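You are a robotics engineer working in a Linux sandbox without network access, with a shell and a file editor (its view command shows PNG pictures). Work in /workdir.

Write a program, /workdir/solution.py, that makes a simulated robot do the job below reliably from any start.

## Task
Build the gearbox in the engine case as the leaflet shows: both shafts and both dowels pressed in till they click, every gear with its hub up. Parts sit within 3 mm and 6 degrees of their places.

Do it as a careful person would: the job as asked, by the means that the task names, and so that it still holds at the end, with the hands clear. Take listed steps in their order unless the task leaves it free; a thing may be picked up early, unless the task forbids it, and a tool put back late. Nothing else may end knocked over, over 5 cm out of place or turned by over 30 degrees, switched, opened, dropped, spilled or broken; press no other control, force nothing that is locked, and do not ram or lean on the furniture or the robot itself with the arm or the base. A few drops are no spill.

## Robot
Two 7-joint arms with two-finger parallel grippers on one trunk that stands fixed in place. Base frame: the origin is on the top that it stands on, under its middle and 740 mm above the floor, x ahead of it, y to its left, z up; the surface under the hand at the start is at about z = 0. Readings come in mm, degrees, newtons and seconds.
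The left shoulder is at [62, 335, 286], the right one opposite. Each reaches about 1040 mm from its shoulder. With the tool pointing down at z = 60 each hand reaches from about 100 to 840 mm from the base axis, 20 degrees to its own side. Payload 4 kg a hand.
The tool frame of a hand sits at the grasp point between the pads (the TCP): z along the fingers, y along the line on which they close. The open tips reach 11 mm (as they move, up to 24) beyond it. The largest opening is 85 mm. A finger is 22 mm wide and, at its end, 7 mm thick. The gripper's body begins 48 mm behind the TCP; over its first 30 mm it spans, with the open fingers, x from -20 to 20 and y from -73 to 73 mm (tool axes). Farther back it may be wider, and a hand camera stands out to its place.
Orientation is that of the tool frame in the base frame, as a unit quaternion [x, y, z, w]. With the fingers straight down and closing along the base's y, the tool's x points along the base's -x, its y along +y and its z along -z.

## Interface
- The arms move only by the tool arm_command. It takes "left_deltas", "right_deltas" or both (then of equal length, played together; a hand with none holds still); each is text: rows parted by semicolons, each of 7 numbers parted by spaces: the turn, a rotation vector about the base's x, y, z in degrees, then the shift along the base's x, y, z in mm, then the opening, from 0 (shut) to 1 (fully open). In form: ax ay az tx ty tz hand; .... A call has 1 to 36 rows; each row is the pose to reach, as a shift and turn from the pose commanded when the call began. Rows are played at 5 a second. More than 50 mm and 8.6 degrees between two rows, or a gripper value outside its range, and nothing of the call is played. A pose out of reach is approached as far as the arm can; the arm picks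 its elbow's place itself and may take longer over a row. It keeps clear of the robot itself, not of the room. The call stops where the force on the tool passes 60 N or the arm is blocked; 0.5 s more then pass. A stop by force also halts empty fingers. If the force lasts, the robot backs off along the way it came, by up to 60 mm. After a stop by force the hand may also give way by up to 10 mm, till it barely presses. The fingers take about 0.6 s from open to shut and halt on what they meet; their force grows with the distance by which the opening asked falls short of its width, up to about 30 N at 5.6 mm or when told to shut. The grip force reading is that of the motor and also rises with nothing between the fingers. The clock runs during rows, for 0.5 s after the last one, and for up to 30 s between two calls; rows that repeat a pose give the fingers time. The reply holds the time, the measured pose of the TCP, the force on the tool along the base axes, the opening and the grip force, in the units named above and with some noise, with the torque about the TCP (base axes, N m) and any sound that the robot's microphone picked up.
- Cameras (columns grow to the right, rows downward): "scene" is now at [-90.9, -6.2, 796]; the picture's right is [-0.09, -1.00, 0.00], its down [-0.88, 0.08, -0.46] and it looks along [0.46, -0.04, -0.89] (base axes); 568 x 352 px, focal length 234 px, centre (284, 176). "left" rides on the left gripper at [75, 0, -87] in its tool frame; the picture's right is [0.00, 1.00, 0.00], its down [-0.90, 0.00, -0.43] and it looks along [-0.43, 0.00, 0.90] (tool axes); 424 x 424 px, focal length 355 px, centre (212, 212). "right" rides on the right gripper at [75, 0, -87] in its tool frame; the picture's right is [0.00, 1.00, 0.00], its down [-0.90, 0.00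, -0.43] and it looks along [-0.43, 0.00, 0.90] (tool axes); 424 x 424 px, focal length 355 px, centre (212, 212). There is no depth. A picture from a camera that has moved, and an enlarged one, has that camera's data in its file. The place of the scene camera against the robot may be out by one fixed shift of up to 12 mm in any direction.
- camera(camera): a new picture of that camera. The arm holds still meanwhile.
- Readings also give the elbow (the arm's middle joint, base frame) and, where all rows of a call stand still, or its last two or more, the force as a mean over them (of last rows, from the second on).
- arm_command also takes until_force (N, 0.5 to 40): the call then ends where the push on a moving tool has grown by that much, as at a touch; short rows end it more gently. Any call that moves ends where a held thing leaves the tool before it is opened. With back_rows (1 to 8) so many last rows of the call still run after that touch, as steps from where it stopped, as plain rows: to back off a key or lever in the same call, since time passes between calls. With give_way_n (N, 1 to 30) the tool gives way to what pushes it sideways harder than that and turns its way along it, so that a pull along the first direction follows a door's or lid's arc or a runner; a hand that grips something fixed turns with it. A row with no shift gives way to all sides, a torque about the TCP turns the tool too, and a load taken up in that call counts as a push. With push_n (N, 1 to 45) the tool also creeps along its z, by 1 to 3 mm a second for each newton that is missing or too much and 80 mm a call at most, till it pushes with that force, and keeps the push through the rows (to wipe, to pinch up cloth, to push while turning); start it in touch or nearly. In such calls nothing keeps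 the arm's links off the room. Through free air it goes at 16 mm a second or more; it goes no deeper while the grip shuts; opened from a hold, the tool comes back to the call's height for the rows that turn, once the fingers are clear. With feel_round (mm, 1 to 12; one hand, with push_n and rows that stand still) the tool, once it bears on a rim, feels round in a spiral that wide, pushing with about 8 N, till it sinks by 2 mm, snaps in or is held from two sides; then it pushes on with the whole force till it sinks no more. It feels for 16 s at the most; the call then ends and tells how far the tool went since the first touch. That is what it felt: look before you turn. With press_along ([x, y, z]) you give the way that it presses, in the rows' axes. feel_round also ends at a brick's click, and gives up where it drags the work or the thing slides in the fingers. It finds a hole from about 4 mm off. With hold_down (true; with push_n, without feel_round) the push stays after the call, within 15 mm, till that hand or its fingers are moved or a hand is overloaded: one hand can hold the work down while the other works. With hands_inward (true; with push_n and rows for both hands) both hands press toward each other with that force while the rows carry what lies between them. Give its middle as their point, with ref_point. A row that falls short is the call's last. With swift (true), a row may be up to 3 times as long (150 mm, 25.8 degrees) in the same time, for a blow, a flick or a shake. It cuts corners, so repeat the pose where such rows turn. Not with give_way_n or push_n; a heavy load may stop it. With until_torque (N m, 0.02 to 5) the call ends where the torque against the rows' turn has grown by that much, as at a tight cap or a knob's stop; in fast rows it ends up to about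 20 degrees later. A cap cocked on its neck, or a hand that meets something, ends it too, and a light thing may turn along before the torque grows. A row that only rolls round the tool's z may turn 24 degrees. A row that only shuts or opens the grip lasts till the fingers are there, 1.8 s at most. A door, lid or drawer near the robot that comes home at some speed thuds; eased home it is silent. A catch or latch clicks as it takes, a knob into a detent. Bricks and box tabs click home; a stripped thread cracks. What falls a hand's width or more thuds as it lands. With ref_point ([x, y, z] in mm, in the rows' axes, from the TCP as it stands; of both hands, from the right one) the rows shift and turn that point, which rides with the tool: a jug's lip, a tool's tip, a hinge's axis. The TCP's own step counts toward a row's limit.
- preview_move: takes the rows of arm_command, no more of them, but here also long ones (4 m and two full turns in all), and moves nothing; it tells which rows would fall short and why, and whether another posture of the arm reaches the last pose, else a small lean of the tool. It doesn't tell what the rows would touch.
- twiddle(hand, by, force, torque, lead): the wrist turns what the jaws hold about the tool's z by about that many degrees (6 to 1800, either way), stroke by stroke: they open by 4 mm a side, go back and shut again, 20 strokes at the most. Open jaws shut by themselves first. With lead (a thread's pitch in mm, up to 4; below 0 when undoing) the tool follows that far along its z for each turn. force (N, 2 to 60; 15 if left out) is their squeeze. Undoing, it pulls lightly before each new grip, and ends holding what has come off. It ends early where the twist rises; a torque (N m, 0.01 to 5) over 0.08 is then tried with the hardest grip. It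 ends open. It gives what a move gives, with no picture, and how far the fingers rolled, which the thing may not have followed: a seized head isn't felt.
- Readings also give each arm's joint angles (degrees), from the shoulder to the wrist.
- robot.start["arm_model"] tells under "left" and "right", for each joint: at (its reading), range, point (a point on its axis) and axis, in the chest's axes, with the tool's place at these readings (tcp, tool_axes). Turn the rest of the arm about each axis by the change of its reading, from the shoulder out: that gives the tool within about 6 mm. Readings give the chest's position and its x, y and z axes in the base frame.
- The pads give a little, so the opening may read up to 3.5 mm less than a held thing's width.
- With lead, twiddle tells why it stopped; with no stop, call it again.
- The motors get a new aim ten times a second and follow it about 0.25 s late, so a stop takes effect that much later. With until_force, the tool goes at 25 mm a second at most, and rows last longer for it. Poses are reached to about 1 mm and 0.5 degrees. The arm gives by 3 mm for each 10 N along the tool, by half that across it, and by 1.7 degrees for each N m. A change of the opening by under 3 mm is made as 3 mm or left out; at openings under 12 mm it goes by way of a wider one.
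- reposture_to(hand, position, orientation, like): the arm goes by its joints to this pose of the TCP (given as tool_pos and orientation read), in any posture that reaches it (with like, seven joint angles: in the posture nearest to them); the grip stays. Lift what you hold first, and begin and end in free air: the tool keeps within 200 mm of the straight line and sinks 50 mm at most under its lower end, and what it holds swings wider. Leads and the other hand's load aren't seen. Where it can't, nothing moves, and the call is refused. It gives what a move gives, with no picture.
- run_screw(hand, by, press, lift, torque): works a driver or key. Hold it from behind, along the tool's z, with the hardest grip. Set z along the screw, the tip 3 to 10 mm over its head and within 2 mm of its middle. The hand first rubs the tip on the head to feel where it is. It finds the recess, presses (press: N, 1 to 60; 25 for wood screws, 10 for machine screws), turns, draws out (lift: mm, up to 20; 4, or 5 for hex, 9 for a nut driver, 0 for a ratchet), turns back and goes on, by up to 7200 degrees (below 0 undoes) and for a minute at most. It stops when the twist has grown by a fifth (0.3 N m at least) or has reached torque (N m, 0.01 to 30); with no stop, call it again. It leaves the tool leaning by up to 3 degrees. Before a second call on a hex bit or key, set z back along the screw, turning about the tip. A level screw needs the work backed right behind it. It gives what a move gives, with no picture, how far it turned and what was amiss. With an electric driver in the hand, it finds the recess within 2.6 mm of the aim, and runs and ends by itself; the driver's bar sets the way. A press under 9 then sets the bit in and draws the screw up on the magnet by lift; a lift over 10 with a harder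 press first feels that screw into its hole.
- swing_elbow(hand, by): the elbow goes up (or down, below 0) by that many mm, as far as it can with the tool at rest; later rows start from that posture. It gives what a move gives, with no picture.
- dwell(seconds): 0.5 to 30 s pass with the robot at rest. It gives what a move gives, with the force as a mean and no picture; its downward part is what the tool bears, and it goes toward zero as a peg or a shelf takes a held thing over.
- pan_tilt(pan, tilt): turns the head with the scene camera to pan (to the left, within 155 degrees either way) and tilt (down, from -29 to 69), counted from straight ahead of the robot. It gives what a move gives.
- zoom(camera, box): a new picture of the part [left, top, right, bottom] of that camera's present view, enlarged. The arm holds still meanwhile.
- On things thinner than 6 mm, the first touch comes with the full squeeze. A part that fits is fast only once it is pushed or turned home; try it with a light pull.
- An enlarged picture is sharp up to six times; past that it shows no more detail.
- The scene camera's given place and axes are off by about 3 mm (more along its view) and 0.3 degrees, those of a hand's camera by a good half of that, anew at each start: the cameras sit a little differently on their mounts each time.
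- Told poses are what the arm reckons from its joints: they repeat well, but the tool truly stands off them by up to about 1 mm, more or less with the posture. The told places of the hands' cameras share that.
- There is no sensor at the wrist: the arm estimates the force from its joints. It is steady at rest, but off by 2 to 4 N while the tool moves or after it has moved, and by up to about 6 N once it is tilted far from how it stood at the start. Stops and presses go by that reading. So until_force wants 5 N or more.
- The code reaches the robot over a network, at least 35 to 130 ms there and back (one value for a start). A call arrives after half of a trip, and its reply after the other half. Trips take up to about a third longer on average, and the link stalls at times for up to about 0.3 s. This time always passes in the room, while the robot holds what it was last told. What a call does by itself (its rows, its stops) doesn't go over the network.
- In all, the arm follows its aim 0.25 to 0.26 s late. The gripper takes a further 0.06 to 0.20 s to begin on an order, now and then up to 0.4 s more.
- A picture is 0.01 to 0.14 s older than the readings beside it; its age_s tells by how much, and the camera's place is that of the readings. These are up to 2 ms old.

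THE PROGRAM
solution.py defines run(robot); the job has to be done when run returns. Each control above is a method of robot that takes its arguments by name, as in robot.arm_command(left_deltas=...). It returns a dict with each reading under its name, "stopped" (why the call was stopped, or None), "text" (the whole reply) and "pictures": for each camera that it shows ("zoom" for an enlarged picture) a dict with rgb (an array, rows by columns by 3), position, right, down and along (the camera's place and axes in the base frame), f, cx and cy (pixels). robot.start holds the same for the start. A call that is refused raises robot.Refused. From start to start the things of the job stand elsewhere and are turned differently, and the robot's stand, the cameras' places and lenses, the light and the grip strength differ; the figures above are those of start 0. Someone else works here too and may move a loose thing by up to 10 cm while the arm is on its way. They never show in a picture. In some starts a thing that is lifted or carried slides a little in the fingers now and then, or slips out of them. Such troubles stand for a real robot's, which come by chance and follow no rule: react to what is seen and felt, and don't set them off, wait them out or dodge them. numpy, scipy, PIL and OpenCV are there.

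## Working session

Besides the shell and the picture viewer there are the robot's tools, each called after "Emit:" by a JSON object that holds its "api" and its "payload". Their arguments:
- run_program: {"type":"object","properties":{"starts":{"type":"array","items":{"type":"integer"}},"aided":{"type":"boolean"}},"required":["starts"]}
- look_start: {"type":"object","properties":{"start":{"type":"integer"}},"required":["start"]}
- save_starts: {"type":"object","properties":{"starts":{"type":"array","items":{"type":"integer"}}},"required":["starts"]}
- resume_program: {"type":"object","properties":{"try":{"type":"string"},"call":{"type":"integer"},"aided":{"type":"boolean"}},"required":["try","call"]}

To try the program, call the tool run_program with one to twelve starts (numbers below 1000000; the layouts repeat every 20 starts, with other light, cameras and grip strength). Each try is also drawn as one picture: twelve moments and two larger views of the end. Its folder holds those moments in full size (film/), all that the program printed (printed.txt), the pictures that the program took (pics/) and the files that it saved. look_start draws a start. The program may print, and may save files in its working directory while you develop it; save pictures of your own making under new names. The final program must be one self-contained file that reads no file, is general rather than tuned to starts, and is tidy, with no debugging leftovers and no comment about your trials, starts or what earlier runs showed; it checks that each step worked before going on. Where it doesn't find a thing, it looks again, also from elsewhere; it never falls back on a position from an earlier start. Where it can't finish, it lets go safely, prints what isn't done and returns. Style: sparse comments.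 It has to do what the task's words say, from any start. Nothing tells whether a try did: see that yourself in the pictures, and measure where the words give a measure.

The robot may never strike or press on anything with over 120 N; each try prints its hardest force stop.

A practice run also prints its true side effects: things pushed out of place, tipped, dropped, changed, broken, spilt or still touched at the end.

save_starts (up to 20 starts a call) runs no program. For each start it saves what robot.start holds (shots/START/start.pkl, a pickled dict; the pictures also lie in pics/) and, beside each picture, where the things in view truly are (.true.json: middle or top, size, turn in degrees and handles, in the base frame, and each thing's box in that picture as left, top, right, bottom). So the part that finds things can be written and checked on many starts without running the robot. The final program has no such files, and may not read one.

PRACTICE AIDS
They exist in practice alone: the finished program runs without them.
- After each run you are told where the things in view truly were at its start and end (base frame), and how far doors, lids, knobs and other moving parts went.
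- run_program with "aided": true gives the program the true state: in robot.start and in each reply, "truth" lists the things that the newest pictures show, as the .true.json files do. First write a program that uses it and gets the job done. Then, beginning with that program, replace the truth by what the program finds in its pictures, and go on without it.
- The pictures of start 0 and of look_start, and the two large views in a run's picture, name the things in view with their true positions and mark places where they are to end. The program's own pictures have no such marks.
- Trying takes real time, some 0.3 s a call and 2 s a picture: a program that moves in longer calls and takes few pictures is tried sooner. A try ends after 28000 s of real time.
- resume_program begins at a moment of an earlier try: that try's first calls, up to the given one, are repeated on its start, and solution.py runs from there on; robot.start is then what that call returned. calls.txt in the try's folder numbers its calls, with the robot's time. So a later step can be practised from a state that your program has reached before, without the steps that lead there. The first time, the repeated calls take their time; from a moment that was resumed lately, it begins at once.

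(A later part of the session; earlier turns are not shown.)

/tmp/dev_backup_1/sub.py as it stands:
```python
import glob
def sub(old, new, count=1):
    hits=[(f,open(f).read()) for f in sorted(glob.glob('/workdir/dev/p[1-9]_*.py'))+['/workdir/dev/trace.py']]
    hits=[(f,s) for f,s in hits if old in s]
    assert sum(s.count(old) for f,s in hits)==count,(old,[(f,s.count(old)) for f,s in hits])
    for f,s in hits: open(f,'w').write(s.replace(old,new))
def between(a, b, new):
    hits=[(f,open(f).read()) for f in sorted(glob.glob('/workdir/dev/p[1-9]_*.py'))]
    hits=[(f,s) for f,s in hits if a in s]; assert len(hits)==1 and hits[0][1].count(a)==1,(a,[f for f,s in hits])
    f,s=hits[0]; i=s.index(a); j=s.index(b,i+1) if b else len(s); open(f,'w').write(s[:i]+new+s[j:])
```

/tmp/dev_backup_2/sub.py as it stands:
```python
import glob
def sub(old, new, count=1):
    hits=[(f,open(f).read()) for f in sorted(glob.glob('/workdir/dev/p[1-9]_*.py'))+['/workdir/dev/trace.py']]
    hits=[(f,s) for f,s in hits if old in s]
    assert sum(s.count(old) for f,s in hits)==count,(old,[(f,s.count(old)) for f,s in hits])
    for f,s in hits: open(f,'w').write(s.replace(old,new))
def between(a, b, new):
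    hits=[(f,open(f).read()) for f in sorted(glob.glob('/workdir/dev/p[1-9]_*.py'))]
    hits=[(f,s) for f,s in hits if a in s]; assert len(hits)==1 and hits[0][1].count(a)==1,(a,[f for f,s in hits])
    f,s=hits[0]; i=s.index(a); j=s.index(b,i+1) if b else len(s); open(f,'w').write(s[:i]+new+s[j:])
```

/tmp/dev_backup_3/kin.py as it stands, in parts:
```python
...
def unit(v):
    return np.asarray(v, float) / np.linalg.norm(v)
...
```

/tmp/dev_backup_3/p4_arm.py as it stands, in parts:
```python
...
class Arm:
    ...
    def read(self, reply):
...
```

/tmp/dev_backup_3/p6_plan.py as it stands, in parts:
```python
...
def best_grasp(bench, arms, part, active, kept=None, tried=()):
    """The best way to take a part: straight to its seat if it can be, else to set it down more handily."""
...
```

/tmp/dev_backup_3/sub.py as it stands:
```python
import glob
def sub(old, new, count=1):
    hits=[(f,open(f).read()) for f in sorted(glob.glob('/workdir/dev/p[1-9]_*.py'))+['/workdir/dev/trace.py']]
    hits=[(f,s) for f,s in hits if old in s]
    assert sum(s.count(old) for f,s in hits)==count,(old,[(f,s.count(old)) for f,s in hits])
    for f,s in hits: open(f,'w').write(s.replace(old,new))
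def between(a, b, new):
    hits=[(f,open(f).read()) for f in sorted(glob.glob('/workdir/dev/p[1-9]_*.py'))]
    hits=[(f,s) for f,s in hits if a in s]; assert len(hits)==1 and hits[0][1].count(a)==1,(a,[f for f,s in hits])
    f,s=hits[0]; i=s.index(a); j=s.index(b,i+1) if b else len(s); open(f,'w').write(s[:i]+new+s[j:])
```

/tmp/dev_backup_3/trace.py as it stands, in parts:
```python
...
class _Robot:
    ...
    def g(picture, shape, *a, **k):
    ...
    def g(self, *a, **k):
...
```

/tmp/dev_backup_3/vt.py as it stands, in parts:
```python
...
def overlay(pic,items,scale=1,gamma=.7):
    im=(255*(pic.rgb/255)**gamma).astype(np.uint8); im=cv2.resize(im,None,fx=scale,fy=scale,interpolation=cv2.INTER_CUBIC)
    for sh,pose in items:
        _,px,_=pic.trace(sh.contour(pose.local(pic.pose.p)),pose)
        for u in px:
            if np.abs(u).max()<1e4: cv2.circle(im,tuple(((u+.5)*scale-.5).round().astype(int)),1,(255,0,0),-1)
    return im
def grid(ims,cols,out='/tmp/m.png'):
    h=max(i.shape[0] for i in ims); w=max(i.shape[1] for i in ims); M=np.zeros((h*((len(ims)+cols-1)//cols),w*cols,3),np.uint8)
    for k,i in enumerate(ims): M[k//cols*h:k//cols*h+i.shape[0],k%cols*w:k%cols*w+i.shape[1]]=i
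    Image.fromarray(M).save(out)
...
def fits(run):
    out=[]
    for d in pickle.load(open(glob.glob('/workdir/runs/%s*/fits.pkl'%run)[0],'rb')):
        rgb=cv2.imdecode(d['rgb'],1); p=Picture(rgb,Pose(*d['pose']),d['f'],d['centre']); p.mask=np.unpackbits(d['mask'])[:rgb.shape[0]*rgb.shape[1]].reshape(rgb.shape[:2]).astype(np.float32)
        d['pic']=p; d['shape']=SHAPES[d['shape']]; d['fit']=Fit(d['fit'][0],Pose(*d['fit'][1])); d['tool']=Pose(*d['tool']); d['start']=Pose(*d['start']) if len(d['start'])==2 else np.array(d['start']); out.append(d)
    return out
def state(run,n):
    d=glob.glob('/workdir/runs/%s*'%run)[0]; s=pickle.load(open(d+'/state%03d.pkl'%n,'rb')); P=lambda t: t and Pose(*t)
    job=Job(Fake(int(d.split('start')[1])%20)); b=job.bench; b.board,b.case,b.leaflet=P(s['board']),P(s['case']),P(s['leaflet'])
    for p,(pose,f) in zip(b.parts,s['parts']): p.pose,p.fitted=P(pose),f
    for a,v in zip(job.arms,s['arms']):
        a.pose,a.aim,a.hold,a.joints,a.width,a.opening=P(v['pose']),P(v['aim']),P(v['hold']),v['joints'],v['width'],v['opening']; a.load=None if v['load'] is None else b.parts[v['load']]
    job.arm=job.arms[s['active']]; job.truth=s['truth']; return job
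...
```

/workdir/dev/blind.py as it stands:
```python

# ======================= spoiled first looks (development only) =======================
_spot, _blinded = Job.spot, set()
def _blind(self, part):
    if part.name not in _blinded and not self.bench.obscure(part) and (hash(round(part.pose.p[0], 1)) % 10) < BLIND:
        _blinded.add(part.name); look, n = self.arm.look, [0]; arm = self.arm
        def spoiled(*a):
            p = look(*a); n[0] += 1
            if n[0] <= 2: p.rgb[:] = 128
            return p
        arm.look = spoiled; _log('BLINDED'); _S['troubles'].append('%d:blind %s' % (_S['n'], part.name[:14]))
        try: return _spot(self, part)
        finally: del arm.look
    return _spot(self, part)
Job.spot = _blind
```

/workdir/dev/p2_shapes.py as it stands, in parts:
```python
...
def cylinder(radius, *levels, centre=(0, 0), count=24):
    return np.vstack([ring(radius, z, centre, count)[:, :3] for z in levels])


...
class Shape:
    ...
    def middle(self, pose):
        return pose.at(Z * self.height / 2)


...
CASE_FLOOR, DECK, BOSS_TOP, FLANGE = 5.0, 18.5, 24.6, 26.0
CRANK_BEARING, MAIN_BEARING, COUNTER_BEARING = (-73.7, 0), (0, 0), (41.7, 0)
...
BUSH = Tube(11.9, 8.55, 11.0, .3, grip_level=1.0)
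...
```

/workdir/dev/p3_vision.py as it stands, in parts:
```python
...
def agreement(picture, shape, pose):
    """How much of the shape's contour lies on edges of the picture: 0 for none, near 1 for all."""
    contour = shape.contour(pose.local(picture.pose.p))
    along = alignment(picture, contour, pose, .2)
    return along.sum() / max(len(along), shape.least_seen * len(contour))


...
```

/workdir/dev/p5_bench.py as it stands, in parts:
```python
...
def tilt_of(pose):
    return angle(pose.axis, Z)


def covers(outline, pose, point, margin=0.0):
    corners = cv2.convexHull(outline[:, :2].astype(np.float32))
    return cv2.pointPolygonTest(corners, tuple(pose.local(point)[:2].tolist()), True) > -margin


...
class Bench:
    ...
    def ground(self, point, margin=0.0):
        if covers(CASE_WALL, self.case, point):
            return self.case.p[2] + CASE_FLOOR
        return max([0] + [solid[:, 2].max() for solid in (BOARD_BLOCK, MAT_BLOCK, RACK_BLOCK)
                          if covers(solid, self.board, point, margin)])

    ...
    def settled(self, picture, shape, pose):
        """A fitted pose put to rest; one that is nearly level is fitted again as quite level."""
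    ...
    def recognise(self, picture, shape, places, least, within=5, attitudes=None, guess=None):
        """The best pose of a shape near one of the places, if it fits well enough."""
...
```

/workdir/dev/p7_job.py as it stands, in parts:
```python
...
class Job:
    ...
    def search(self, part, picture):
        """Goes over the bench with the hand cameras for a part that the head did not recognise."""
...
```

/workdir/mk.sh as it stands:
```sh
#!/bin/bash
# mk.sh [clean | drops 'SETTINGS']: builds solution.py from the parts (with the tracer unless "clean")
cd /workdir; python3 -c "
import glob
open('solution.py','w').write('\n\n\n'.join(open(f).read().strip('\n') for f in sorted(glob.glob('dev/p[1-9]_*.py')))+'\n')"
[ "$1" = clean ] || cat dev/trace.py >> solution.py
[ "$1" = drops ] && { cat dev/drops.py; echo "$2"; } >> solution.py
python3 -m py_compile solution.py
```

```bash
cd /workdir; python3 - <<'E'
exec(open('dev/vt.py').read())
ims=[]
for run,lo in (('057_start160',236),('057_start162',470),('057_start167',330)):
    D=[d for d in fits(run) if d['fn']=='find' and d['n']>=lo and d['where']=='examine']
    seen=[]
    for d in D:
        if d['n'] in seen: continue
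        d=max((e for e in D if e['n']==d['n']),key=lambda e:e['fit'].score)
        seen.append(d['n'])
        if len(seen)>4: break
        im=overlay(d['pic'],[(d['shape'],d['fit'].pose)]); cv2.putText(im,'%s %d %.2f t%.0f'%(run[-3:],d['n'],d['fit'].score,tilt_of(d['fit'].pose)),(5,20),0,.7,(255,255,0),2); ims.append(im)
    while len(ims)%4: ims.append(ims[-1]*0)
grid(ims,4)
E
./lg.sh 057_start160 218 297 | grep -E "TRUE|TROUBLE|grasp" ; ./lg.sh 057_start162 455 527 | grep -E "TRUE|TROUBLE|grasp| w 0| w [0-9]\.";  ./lg.sh 057_start167 322 370 | grep -E "TRUE|TROUBLE|grasp"; cat dev/p6_plan.py
```

```text
218 406.4 DROPPED smallest silver gear [-68.4 54.9 126.8] TROUBLE the smallest silver gear slipped out
218 406.4 TROUBLE dropped
239 444.2 TROUBLE the smallest silver gear is not where it was
264 499.3 = True TRUE [362.0, 6.0, 37.0] t131 err [ 0.2 -1.2 -2.3] t132
266 504.4 = True TRUE [362.0, 6.0, 37.0] t131 err [ 0.3 -0.8 -2.2] t131
266 504.4 TROUBLE no way to take the smallest silver gear
282 534.6 = True TRUE [362.0, 6.0, 37.0] t131 err [-0.1 -1.2 -2.2] t131
282 534.6 TROUBLE no way to take the smallest silver gear
297 560.4 = True TRUE [362.0, 6.0, 37.0] t131 err [-0.4 -1.4 -2.1] t131
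297 560.4 TROUBLE no way to take the smallest silver gear
455 815.0 DROPPED second dowel [-114. 18.1 168.3] TROUBLE the second dowel slipped out
455 815.0 TROUBLE dropped
470 832.5 = True TRUE [354.0, 141.0, 28.0] t63 err [1.1 0.3 0.2] t65
472 837.1 = True TRUE [354.0, 141.0, 28.0] t63 err [1.3 0. 0.3] t64
474 845.5 = grasp 20.4 left [346.9 134.5 57.7] w 22 open 36
478 849.9 . arm l [346.8 134.2 57.1] az218 t30.0 F [-1.6 -1.9 0.1] w 0.0 
478 849.9 TROUBLE the second dowel is not between the fingers
495 878.7 = True TRUE [352.0, 147.0, 24.0] t90 err [-0.2 -1.2 -0. ] t90
495 878.7 TROUBLE no way to take the second dowel
512 906.9 = True TRUE [352.0, 147.0, 24.0] t90 err [ 0.7 -0.4 -0. ] t90
512 906.9 TROUBLE no way to take the second dowel
527 928.4 = True TRUE [352.0, 147.0, 24.0] t90 err [ 0.8 -0.5 0.9] t85
527 928.4 TROUBLE no way to take the second dowel
322 642.3 DROPPED bronze bush [-69.4 -2.7 89.7] TROUBLE the bronze bush slipped out
322 642.3 TROUBLE dropped
338 666.1 = True TRUE [275.0, -43.0, 38.0] t0 err [ 1.1 3.4 -9.3] t23
340 668.9 = True TRUE [275.0, -43.0, 38.0] t0 err [ 1.2 3.1 -9.5] t21
340 668.9 TROUBLE no way to take the bronze bush
355 691.1 = True TRUE [275.0, -43.0, 38.0] t0 err [ 1.1 3. -9.5] t22
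355 691.1 TROUBLE no way to take the bronze bush
370 713.6 = True TRUE [275.0, -43.0, 38.0] t0 err [ 0.9 2.9 -9.5] t22
370 713.6 TROUBLE no way to take the bronze bush


# ---------------------------------------------------------------- room to move

MARGINS, LAST_RESORT = (1, 4, 12), 3
Route = namedtuple('Route', 'start postures')


class Space:
    """The heights of all that one arm has to keep clear of, on a grid of 1 mm."""
    corner, size = np.array([-100, -800]), np.array([950, 1600])

    def __init__(self, bench, arm, without=()):
        self.bench, self.arm = bench, arm
        board, case = bench.board, bench.case
        solids = [board.at(solid) for solid in (BOARD_BLOCK, MAT_BLOCK, RACK_BLOCK)] + bench.bodies(without)
        solids += map(case.at, [np.c_[CASE_WALL, np.full(len(CASE_WALL), CASE_FLOOR)], *CASE_POSTS, *CASE_RIBS])
        solids += [case.at(cylinder(7.3, FLANGE, centre=lug)) for lug in LUGS]
        solids += [case.at(np.vstack([cylinder(3.4, FLANGE, centre=end) for end in ends]))
                   for ends in zip(CASE_WALL, CASE_WALL[1:])]
        solids += [bench.leaflet.at(block((-212, 212), (z * LEAFLET_SLOPE - 2, 195), (0, z + 3)))
                   for z in range(0, LEAFLET_TOP, 3)]
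        for side in (-1, 1):
            # Past the ends of the board, where the parts give out, there may be rags and a wall.
            edge = max([400] + [side * board.local(part.pose.p)[0] for part in bench.parts if part.pose]) + 45
            solids += [board.at(block((edge + z / 1.5, 900), (z / 2 - 85, 600), (0, z)) * [side, 1, 1])
                       for z in range(0, 151, 10)]
            solids += [board.at(block((690, 900), (-500, 600), (0, 2000 if side > 0 else 220)) * [side, 1, 1])]
        heights = self.drawn(solids)
        self.heights = {LAST_RESORT: cv2.dilate(heights, np.ones((2 * LAST_RESORT + 1,) * 2))}
        for margin in MARGINS:
            # The robot's own parts are drawn amply, and less so for the ways than for the places they lead to.
            own = [cylinder(66 - margin, 350, centre=arm.shoulder[:2]), cylinder(80 - margin, 900),
                   cylinder(66 - margin, 900, centre=arm.shoulder[:2] * [1, -1]),
                   cylinder(97 - margin, 900, centre=arm.rest.at(15 * X)[:2] * [1, -1])]
            self.heights[margin] = np.maximum(cv2.dilate(heights, np.ones((2 * margin + 1,) * 2)), self.drawn(own))

    def drawn(self, solids):
        heights = np.zeros(self.size[::-1], np.float32)
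        for solid in sorted(solids, key=lambda points: points[:, 2].max()):
            cells = (solid[:, :2] - self.corner).round().astype(np.int32)
            cv2.fillConvexPoly(heights, cv2.convexHull(cells), float(solid[:, 2].max()))
        return heights

    def under(self, points, margin):
        i, j = np.clip((points[:, :2] - self.corner).round().astype(int), 0, self.size - 1).T
        return self.heights[margin][j, i]

    def gap(self, pose, opening, margin, load=np.zeros((0, 3))):
        """How far the hand could sink before it comes within the margin of something."""
        pads, rest = hand_points(round(opening))
        near, far = pose.at(np.vstack([pads, load])), pose.at(rest)
        return min((near[:, 2] - self.under(near, margin)).min(), (far[:, 2] - self.under(far, margin)).min() - margin)

    def squeeze(self, pose, opening):
        """A cost that grows as the room round the hand gets tight."""
        return sum(cost for margin, cost in ((4, 4.0), (12, 1.5)) if self.gap(pose, opening, margin) < -2.5)

    def under_shelf(self, q, room=50):
        tool, elbow = self.arm.forward(q)
        forearm = np.linspace(tool.p - HAND * tool.axis, elbow, 8)
        edge = np.array([self.bench.board.p[0] + 90, 625])
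        return np.hypot(*(edge - forearm[:, ::2]).clip(0).T).min() > room

    def posture(self, pose, like=None):
        q = self.arm.posture(pose, like)
        return q if q is not None and self.under_shelf(q) else None

    def reaches(self, *poses):
        return all(self.posture(pose) is not None for pose in poses)

    def roomy(self, pose, margin):
        return self.gap(pose, max(self.arm.width, self.arm.opening), margin, self.arm.sagged()) > margin

    def straight(self, goal):
        """Whether a short straight move to the goal will do."""
        postures = [self.posture(pose, self.arm.joints) for pose in self.arm.line(goal, 5)]
        return (all(q is not None and np.abs(q - self.arm.joints).max() < 35 for q in postures)
                and all(self.roomy(pose, 4) for pose in self.arm.line(goal, 5)))

    def passable(self, a, b, margin):
        return all(self.under_shelf(q, 44) and self.roomy(self.arm.forward(q)[0], margin)
                   for q in np.linspace(a, b, int(np.abs(b - a).max() / 2) + 2))

    def route(self, goal):
        """A pose above the hand and postures from there to above the goal, all with room to spare."""
        arm = self.arm
        outer, inner = (Pose(arm.mirror @ point, tool_axes(azimuth * arm.sign))
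                        for point, azimuth in (([260, 320, 200], 0), ([270, 130, 200], -40)))
        for margin, vias in product((12, 4, LAST_RESORT), ([], [outer], [inner], [outer, inner], [inner, outer])):
            for floor in range(60, 281, 10):
                poses = [stop.shifted(Z * max(floor - stop.p[2], 0)) for stop in (arm.aim, *vias, goal)]
                postures = [arm.joints if near(poses[0], arm.aim, 1, 1) else self.posture(poses[0], arm.joints)]
                postures += map(self.posture, poses[1:])
                if all(q is not None for q in postures) and all(
                        self.passable(a, b, margin) for a, b in zip(postures, postures[1:])):
                    return Route(poses[0], postures)
        return None

    def flat_spots(self, count=4):
        """Bare places on the board or the table, handy for the arm, to set a part down."""
        spots = []
        for x in range(-400, 401, 20):
            for y in range(-200, 201, 20):
                point = self.bench.board.at([x, y, 0])
                point[2] = self.bench.ground(point)
                tops = self.under(point + np.vstack([cylinder(r, 0) for r in range(0, 101, 20)]), 12).reshape(6, -1)
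                room = np.argmax(np.r_[(np.abs(tops - point[2]) > 2.5).any(1), True])
                q = self.arm.posture(Pose(point + 25 * Z, tool_axes(bearing(point - self.arm.shoulder))))
                if room > 2 and q is not None:
                    cost = strain(q) - 2 * room + np.linalg.norm(point - self.bench.case.p) / 60 + 3 * (point[2] == 0)
                    spots.append((cost, len(spots), point))
        kept = []
        for _, _, point in sorted(spots):
            if all(np.linalg.norm(point - other) > 50 for other in kept):
                kept.append(point)
        return kept[:count]


# ---------------------------------------------------------------- choosing how to hold and to set down

# A part is taken to be fitted, to be stood upright for a better grip, or to be laid where there is more room.
PURPOSES = 'fit', 'stand', 'lay'
Grasp = namedtuple('Grasp', 'cost arm pose width opening')
Release = namedtuple('Release', 'cost pose opening q')


def strain(q):
    """A cost for postures near the limits of the elbow, the wrist and its roll."""
    return np.maximum([q[3] - 134, 45 - q[3], abs(q[5]) - 95, abs(q[6]) - 140], 0) @ [.4, .15, .2, .1]


def pad_pose(frame, spin, pitch, corner, low, width):
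    """Tool pose with the pads' lowest corner at a given height over the frame's origin and so far to the side."""
    R = tool_axes(spin, pitch)
    across, along = 11 * np.cos(np.radians(pitch)), 11 * np.sin(np.radians(abs(pitch)))
    tips = np.copysign(1, pitch) * (corner + across) * heading(spin) + (low + along) * Z
    return frame @ Pose(tips - tip_depth(width) * R[:, 2], R)


def axial_grips(shape, foot, axis, sizes, by_hub):
    """Grips from the upper end of a part that stands, with the hand leaning by one of the sizes."""
    frame = Pose(foot, np.eye(3) if axis[2] > .9975 else swing(Z, axis) @ turn(Z, bearing(axis)))
    for size, side, spin in product(sizes, (1, -1), range(0, 360, 15)):
        corner = -11 * max(1 - size / 35, .3)
        if size or side > 0:
            yield pad_pose(frame, spin, side * size, corner, shape.grip_level, shape.width), shape.width, .12 * size
            if by_hub and size <= 20:
                tool = pad_pose(frame, spin, side * size, corner, shape.face + 1, shape.hub_width)
                yield tool, shape.hub_width, 5 + .25 * size


def slanted_grips(shape, foot, axis):
    """Grips on a lying part with which the hand can set it upright."""
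    frame = Pose(foot, swing(Z, axis) @ turn(Z, bearing(axis)))
    for size, side, roll in product((35, 45, 55), (1, -1), (0, -12, 12)):
        corner = min(shape.width / 2 - .9 - 22 * np.cos(np.radians(size)), -3)
        low = 1.5 if shape.two_way else shape.grip_level
        pose = pad_pose(frame, 90 - 90 * side + roll, side * size, corner, low, shape.width)
        yield pose, shape.width, .1 * abs(size - 45)


def pinches(shape, pose):
    """Grips from above on a lying part, across it or on its ends, to get it out of a tight place."""
    farthest = -8 if isinstance(shape, Shaft) else 4
    ways = [(level, 0, width, max(.9 - width / 2, -6), abs(level - shape.height / 2) / 8, farthest)
            for level, width in shape.waists()]
    for askew in range(-32, 33, 8) if shape is DOWEL else [0] * (shape.height < OPENING):
        span = shape.height * np.cos(np.radians(askew)) + shape.width * np.sin(np.radians(abs(askew)))
        lows = (max(.9 - shape.width / 2, -6), 3), (-1, 5), (min(shape.width / 3, 8) - .8, 9)
        ways += [(shape.height / 2, 90 + askew, span, low, cost + .25 * abs(askew), -2) for low, cost in lows]
    for way, back, pitch, roll in product(ways, (0, 180), (0, -15, 15, -30, 30), (0, -12, 12)):
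        level, spin, span, low, cost, last = way
        frame = Pose(pose.at(Z * level), turn(Z, bearing(pose.axis)) @ turn(heading(spin), roll))
        for corner, side in product(range(-11, last + 1, 3), (1,) if pitch else (1, -1)):
            tool = pad_pose(frame, spin + back, pitch or side * .01, corner, low, span)
            yield tool, span, cost + .1 * abs(pitch) + .3 * abs(corner + 11 - abs(pitch) / 4)


def grips(shape, pose, purpose):
    """Tool poses that close on the part, each with the width and a cost."""
    ends = [(pose.p, pose.axis), (pose.at(Z * shape.height), -pose.axis)][:1 + shape.two_way]
    if purpose == 'lay':
        if abs(pose.axis[2]) <= .5:
            yield from pinches(shape, pose)
        elif isinstance(shape, Gear) and pose.axis[2] < 0:
            for size, extra in ((45, 0), (35, 2), (55, 0), (0, 25), (15, 25)):
                yield from ((tool, width, cost + extra) for tool, width, cost
                            in axial_grips(shape, pose.at(Z * shape.face), -pose.axis, [size], by_hub=False))
        return
    for foot, axis in ends:
        if axis[2] > .5:
            leans = range(0, 11 if shape is DOWEL else 61, 10)
            yield from axial_grips(shape, foot, axis, leans, by_hub=isinstance(shape, Gear))
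        elif axis[2] > -.5 and (purpose == 'stand' or shape is not DOWEL):
            yield from slanted_grips(shape, foot, axis)


def squared(shape, hold):
    """How a part comes to lie between the pads: they centre it and turn it into their plane."""
    axis = unit(hold.axis * ([1, 0, 1] if abs(hold.axis[1]) < .7 else Y))
    return Pose(shape.middle(hold) * [1, 0, 1] - axis * shape.height / 2, swing(hold.axis, axis) @ hold.R)


def footing(shape, hold, purpose):
    """The point on which a held part is to stand and its upward direction, in the tool frame."""
    if purpose == 'lay' and abs(hold.axis[2]) < .9:
        up = unit(hold.axis * hold.axis[2] - Z)
        return shape.middle(hold) - shape.radius * up, up
    if hold.axis[2] > 0 and (shape.two_way or purpose == 'lay'):
        return hold.at(Z * shape.height), -hold.axis
    return hold.p, hold.axis


def poses_over(point, foot, up):
    level = swing(up, Z)
    level = turn(Z, 90 - bearing(level[:, 1])) @ level
    return [Pose(point - R @ foot, R) for R in (turn(Z, a) @ level for a in range(0, 360, 15))]


def handy(space, shape, pose):
    """Whether the arm could take a part that lies so with a grip that sets it upright."""
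    return any(space.reaches(tool, tool.shifted(80 * Z)) and space.gap(tool, width + 7, 4) > -3
               for tool, width, cost in grips(shape, pose, 'stand') if not cost)


def destinations(space, part, purpose):
    return [space.bench.case.at(part.seat.p)] if purpose == 'fit' else space.flat_spots()


def releases(space, part, hold, width, purpose, places):
    """The ways in which the arm can bring a held part to one of the places and let go of it."""
    foot, up = footing(part.shape, hold, purpose)
    slides = purpose == 'fit' and not part.pressed_in
    rise = part.entry - part.seat.p[2] if purpose == 'fit' else 0
    spare = rise - 20 if slides else rise - 6 if rise else 5 if purpose == 'lay' else 2
    found = []
    for rank, point in enumerate(places):
        for pose in poses_over(point, foot, up):
            if angle(pose.axis, -Z) > 68 or not space.reaches(pose.shifted(Z * (rise + 20))):
                continue
            for opening in (width + 12, width + 6):
                short = max(.4 - min(space.gap(pose, w, 1) for w in (width, opening)), 0)
                short = short + 2 if short and slides else short
                low = pose.shifted(Z * short)
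                q = space.posture(low)
                if short <= spare + .8 and q is not None:
                    awkward = purpose == 'lay' and not handy(space, part.shape, pose @ hold)
                    cost = (strain(q) + space.squeeze(low, opening) + short * (.04 if slides else 1) + rank
                            + (opening < width + 12) + 15 * awkward)
                    found.append(Release(cost, low, opening, q))
                    break
    return found


def detour(arm, pose, q, kept):
    """A cost for the way to a pose, and for giving up the axes that were chosen before."""
    changed = kept is not None and Rotation.from_matrix(pose.R @ kept.T).magnitude() > np.radians(9)
    return np.abs(q - arm.joints).max() / 90 + 5 * changed


def room_for(space, pose, width):
    """The widest opening with which the fingers get to a pose, and how far they have to stay above it."""
    shut = space.gap(pose, width, 1)
    for opening in (width + 14, width + 7, width + 4) if shut > -1.5 else ():
        gap = min(shut, space.gap(pose, opening, 1), space.gap(pose.shifted(-20 * pose.axis), opening, 1))
        if gap > -1.5:
            return opening, max(.5 - gap, 0)
    return None, None


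def best_grasp(bench, arms, part, active, kept=None, tried=()):
    """The best way to take a part: straight to its seat if it can be, else to set it down more handily."""
    shape, spaces = part.shape, [Space(bench, arm, [part]) for arm in arms]
    for purpose in PURPOSES:
        found = []
        for space in spaces:
            arm, options, places = space.arm, {}, destinations(space, part, purpose)
            for pose, width, cost in grips(shape, part.pose, purpose):
                opening, short = room_for(space, pose, width)
                q = space.posture(pose) if opening else None
                if q is None or not space.reaches(pose.shifted(60 * Z - 20 * pose.axis)):
                    continue
                pose = pose.shifted(Z * short)
                hold = squared(shape, pose.inverse() @ part.pose)
                key = np.round(np.r_[footing(shape, hold, purpose)[1] * 8, width]).astype(int).tobytes()
                if key not in options:
                    options[key] = releases(space, part, hold, width, purpose, places)
                if options[key]:
                    cost += min(release.cost + np.abs(release.q - q).max() / 100 for release in options[key])
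                    cost += (strain(q) + space.squeeze(pose, opening) + 40 / (opening - width)
                             + 1.5 * short + 6 * abs(pose.R[2, 1]) + angle(pose.axis, -Z) / 40
                             + detour(arm, pose, q, kept) + 1.5 * (arm is not active)
                             + 2 * sum(near(pose, other, 6, 20) for other in tried))
                    found.append(Grasp(cost, arm, pose, width, opening))
        if found:
            return min(found, key=lambda grasp: grasp.cost)
    return None
```

View /tmp/m.png

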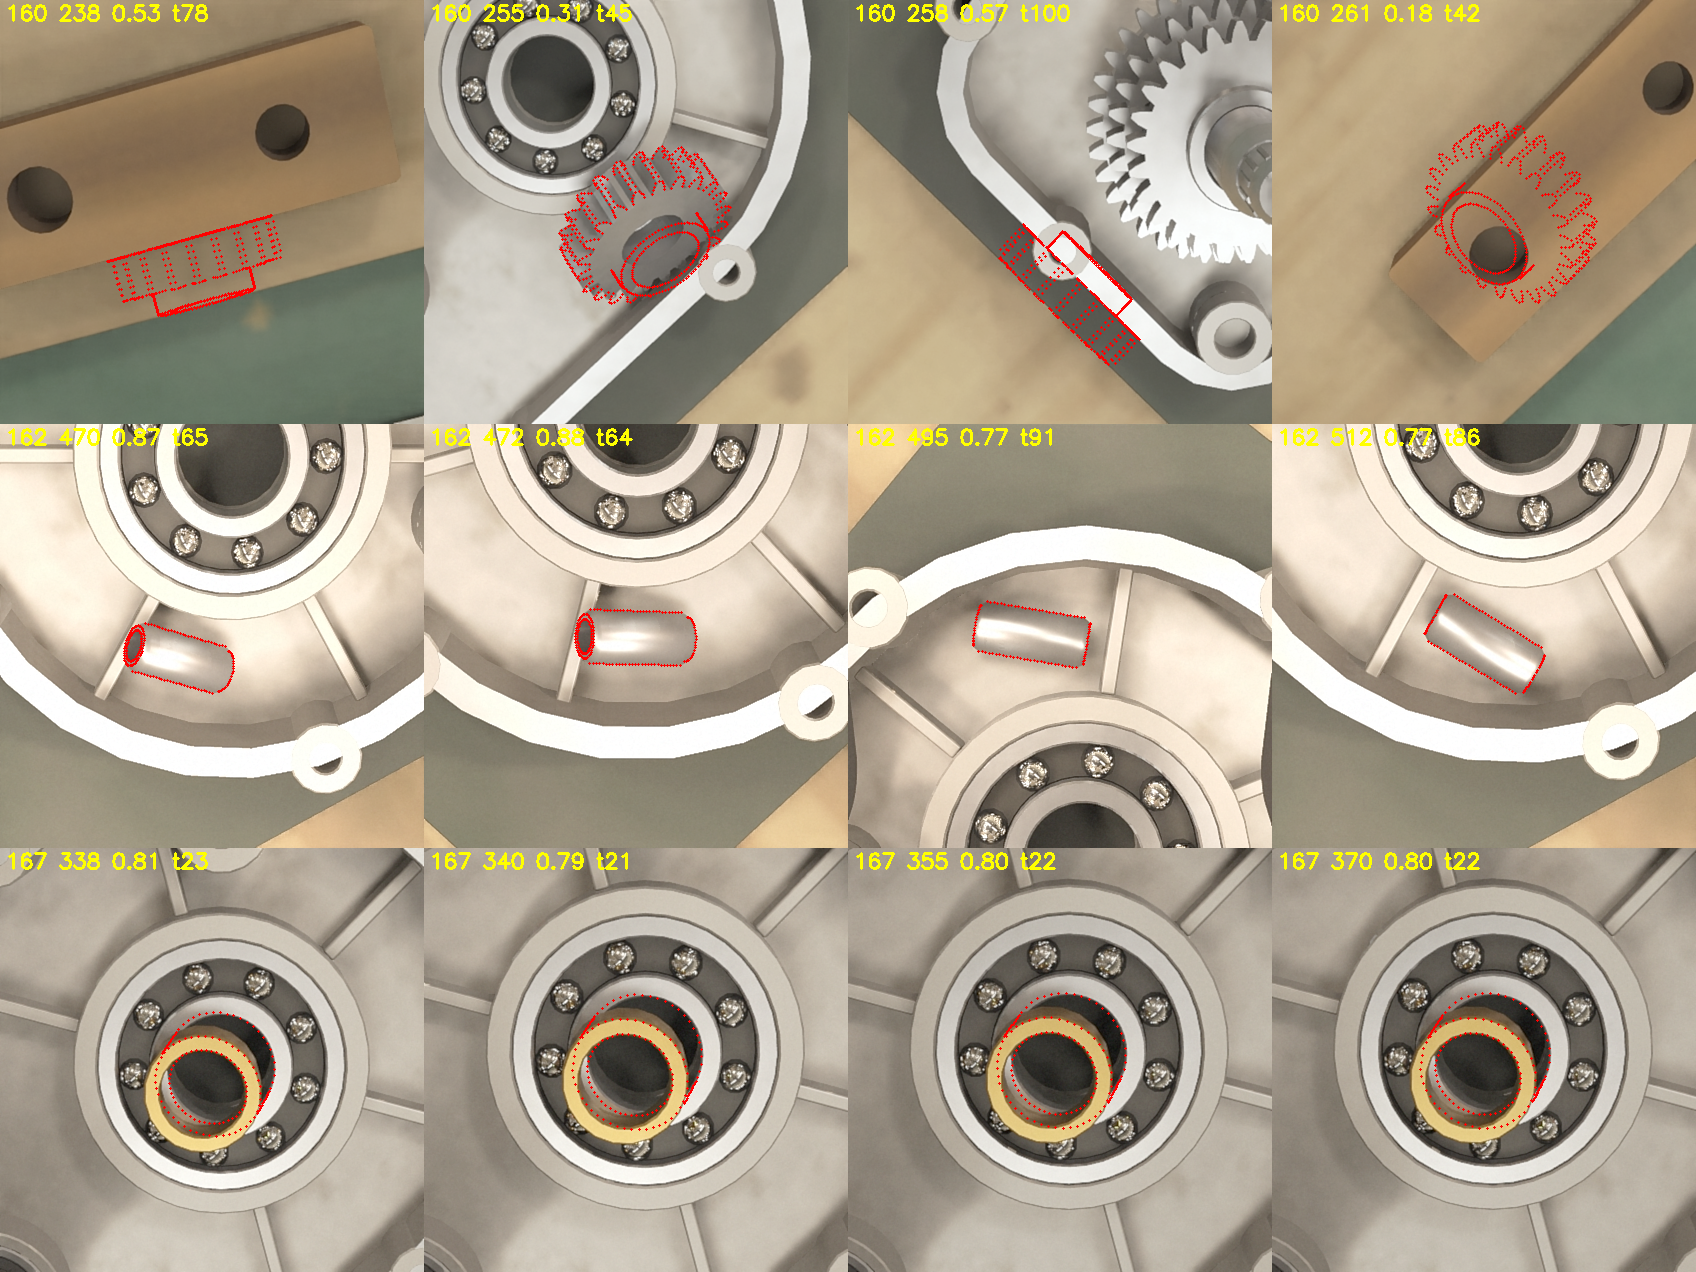

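```bash
cd /workdir && python3 - <<'E'
import glob,re,numpy as np
tot=0;starts=0;inside=[]
for f in sorted(glob.glob('/workdir/runs/0[2-5]*/log.txt')):
    L=open(f).read().split('\n')
    case=next((np.array([float(v) for v in re.search(r'case \[(.*?)\]',l)[1].split()]) for l in L if re.search(r' case \[',l)),None)
    if case is None: continue
    starts+=1
    for i,l in enumerate(L):
        m=re.search(r'TROUBLE the (.*) slipped',l)
        if not m or 'DROPPED' in l: continue
        tot+=1
        land=next((re.search(r'\[(.*?)\]',x) for x in L[i+1:] if re.match(r'\s*\d+\s+\S+\s+'+m[1]+r' (\(|None)',x)),None)
        if land is None: inside.append((f.split('/')[-2],l.split()[0],m[1],None)); continue
        p=np.array([float(v) for v in land[1].split(',')]); d=p-case
        if abs(d[0])<68 and -90<d[1]<130: inside.append((f.split('/')[-2],l.split()[0],m[1],d.round()))
print(starts,tot,len(inside))
for x in inside: print(*x)
E
grep -n "CASE_POSTS\|CASE_RIBS\|^DECK\|BOSS_TOP\|CASE_FLOOR" dev/p2_shapes.py; sed -n 236,290p dev/p2_shapes.py
```

```text
175 73 4
022_start18 94 large silver gear [45. 46. 17.]
026_start67 54 silver countershaft None
031_start81 244 silver countershaft None
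035_start123 73 largest silver gear [-29.  32.  22.]
234:CASE_FLOOR, DECK, BOSS_TOP, FLANGE = 5.0, 18.5, 24.6, 26.0
244:               *(ring(r, BOSS_TOP, boss) for boss in BOSSES for r in (5.4, 9.8)),
246:CASE_POSTS = [cylinder(31.5, CASE_FLOOR, DECK, centre=CRANK_BEARING),
247:              *(cylinder(19, CASE_FLOOR, DECK, centre=place) for place in (MAIN_BEARING, COUNTER_BEARING)),
248:              *(cylinder(10, CASE_FLOOR, BOSS_TOP, centre=boss) for boss in BOSSES)]
249:CASE_RIBS = [np.vstack([cylinder(1.8, 13, centre=CRANK_BEARING + r * heading(a)[:2]) for r in (31, 54)])
BOSSES = (-108.2, -34.2), (74.6, 42.4)
LUGS = (-73.7, 61.5), (-1.6, 60.2), (90.5, -6), (66.6, -61.2), (-11.6, -71), (-73.6, -63), (-133.9, 11.6)
CASE_MIDDLE = -20, 0, DECK
CASE_WALL = np.array([(-132, 0), (-128, 23), (-115, 42), (-96, 54), (-74, 58), (67, 56), (83, 50), (89, 34), (89, -36),
                      (83, -52), (67, -58), (-12, -68), (-74, -60), (-96, -55), (-115, -43), (-128, -23), (-132, 0)])
CASE = Outline(*(ring(r, DECK, MAIN_BEARING) for r in (6.4, 8.8, 12.4, 17.7)),
               *(ring(r, DECK, COUNTER_BEARING) for r in (7.9, 10.3, 13.9, 19.2)),
               *(ring(r, DECK - 1.3, CRANK_BEARING, 64) for r in (11.2, 15.1, 22.3, 26.1, 31.3)),
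               *(ring(r, BOSS_TOP, boss) for boss in BOSSES for r in (5.4, 9.8)),
               *(ring(7.2, FLANGE, lug, 32) for lug in LUGS), least_seen=.09)
CASE_POSTS = [cylinder(31.5, CASE_FLOOR, DECK, centre=CRANK_BEARING),
              *(cylinder(19, CASE_FLOOR, DECK, centre=place) for place in (MAIN_BEARING, COUNTER_BEARING)),
              *(cylinder(10, CASE_FLOOR, BOSS_TOP, centre=boss) for boss in BOSSES)]
CASE_RIBS = [np.vstack([cylinder(1.8, 13, centre=CRANK_BEARING + r * heading(a)[:2]) for r in (31, 54)])
             for a in range(60, 301, 60)]
CASE_HULL = np.vstack([cylinder(8, 0, FLANGE, centre=corner, count=8) for corner in (*LUGS, *CASE_WALL)])

# The parts board, with its mat and the rack for the shafts: origin on the table under its middle.
BOARD_BLOCK = block((-350, 350), (-130, 130), (0, 12))
MAT_BLOCK = block((-130, 130), (-114, 66), (12, 14))
RACK_BLOCK = block((161, 279), (70, 110), (12, 30))
RACK_FLOOR = 16.0
RACK_HOLES = (190, 90, RACK_FLOOR), (250, 90, RACK_FLOOR)
BOARD = Outline(strokes([(-350, -130, 12), (350, -130, 12), (350, 130, 12), (-350, 130, 12), (-350, -130, 12)], 3))

# The leaflet leans back from its foot line, the x axis.
LEAFLET_SLOPE, LEAFLET_TOP = np.tan(np.radians(30)), 270
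LEAFLET_SHEET = np.array([(x, z * LEAFLET_SLOPE - 2, z)
                          for x in range(-216, 217, 24) for z in range(0, LEAFLET_TOP + 1, 15)])
LEAFLET = Outline(strokes([(-210, 30, 52), (-210, 0, 0), (210, 0, 0), (210, 30, 52)], 3))

# The edges of the open fingers' pads as a hand camera sees them, in the tool frame.
PADS = Outline(*(strokes(np.array(edge) * [1, side, 1], .6) for side in (-1, 1) for edge in (
    [(10.55, 44.45, -25), (10.55, 44.45, 7.7)], [(10.55, 49.6, -25), (10.55, 49.6, 7.7)],
    [(10.55, 45, 8.2), (10.55, 49, 8.2)], [(10.55, 45, -25.85), (10.55, 49, -25.85)],
    [(-5, 42.6, 10.9), (5, 42.6, 10.9)])))

MAIN_SHAFT, COUNTERSHAFT = Shaft(8.2, 5.8, 32, 79, 12), Shaft(8.4, 7.4, 16, 94, 10)
SILVER = [Gear(teeth) for teeth in (35, 30, 26, 22)]
BLACK = [Gear(teeth) for teeth in (17, 21, 25)]
BUSH = Tube(11.9, 8.55, 11.0, .3, grip_level=1.0)
DOWEL = Dowel(5.0, 3.2, 22.0, .9, grip_level=14.0)

# The leaflet's steps: each part, its seat in the case and the height of its foot there.
STEPS = [('black main shaft', MAIN_SHAFT, MAIN_BEARING, 6), ('silver countershaft', COUNTERSHAFT, COUNTER_BEARING, 6),
         ('largest silver gear', SILVER[0], COUNTER_BEARING, 22),
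         ('large silver gear', SILVER[1], COUNTER_BEARING, 38), ('small black gear', BLACK[0], MAIN_BEARING, 38),
         ('small silver gear', SILVER[2], COUNTER_BEARING, 54), ('middle black gear', BLACK[1], MAIN_BEARING, 54),
         ('smallest silver gear', SILVER[3], COUNTER_BEARING, 70), ('large black gear', BLACK[2], MAIN_BEARING, 70),
         ('bronze bush', BUSH, COUNTER_BEARING, 86),
         ('first dowel', DOWEL, BOSSES[0], 16), ('second dowel', DOWEL, BOSSES[1], 16)]
SHAFT_TOP = 116.0
```

```bash
cd /workdir && python3 - <<'E'
exec(open('dev/sub.py').read())
sub('''            return self.case.p[2] + CASE_FLOOR
''','''            return self.case.p[2] + (DECK if covers(CRANK_BOSS, self.case, point, min(margin, 0)) else CASE_FLOOR)
''')
sub('''CASE_POSTS = [cylinder(31.5, CASE_FLOOR, DECK, centre=CRANK_BEARING),
              *(cylinder(19,''','''CRANK_BOSS = cylinder(31.5, CASE_FLOOR, DECK, centre=CRANK_BEARING)
CASE_POSTS = [CRANK_BOSS, *(cylinder(19,''')
E
awk 'length>120{print FILENAME": "FNR}' dev/p*.py
python3 - <<'E'
exec(open('dev/vt.py').read())
job=state('057_start167',340); b=job.bench; part=b.parts[9]
D=[d for d in fits('057_start167') if d['fn']=='find' and d['n'] in (338,340,355) and d['where']=='examine']
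pose=None
for d in D:
    pic=d['pic']; m=BUSH.middle(pose) if pose else d['start']; sight=unit(m-pic.pose.p)
    pose=b.recognise(pic,BUSH,[m+sight*o for o in (0,-10,10)],.47,14,guess=pose)
    print(d['n'],BUSH.middle(pose),tilt_of(pose),agreement(pic,BUSH,pose),end=' -> ')
    pose=b.settled(pic,BUSH,pose); print(BUSH.middle(pose),tilt_of(pose))
    part.pose=pose; g=best_grasp(b,job.arms,part,job.arm); print('  grasp',g and (g.cost,g.pose.p,g.opening))
E
```

```text
338 [276.72 -40.17  24.75] 23.156815067674433 0.8130962850217834 -> [274.13 -37.7   42.23] 23.156815067674433
  grasp (np.float64(8.969275356475652), array([274.11, -40.93,  64.7 ]), 37.8)
340 [273.91 -41.03  44.2 ] 2.4844060583162366 0.9661570370877272 -> [274.13 -41.1   44.2 ] 0.00011136101897111464
  grasp (np.float64(4.893082479272202), array([274.13, -41.1 ,  63.86]), 37.8)
355 [273.81 -41.17  44.19] 2.2672837558833305 0.954708500722388 -> [273.99 -41.27  44.19] 0.0001266926448043829
  grasp (np.float64(4.893194650115207), array([273.99, -41.27,  63.86]), 37.8)
```

```bash
cd /workdir && ./mk.sh
```

```text
(no output)
```

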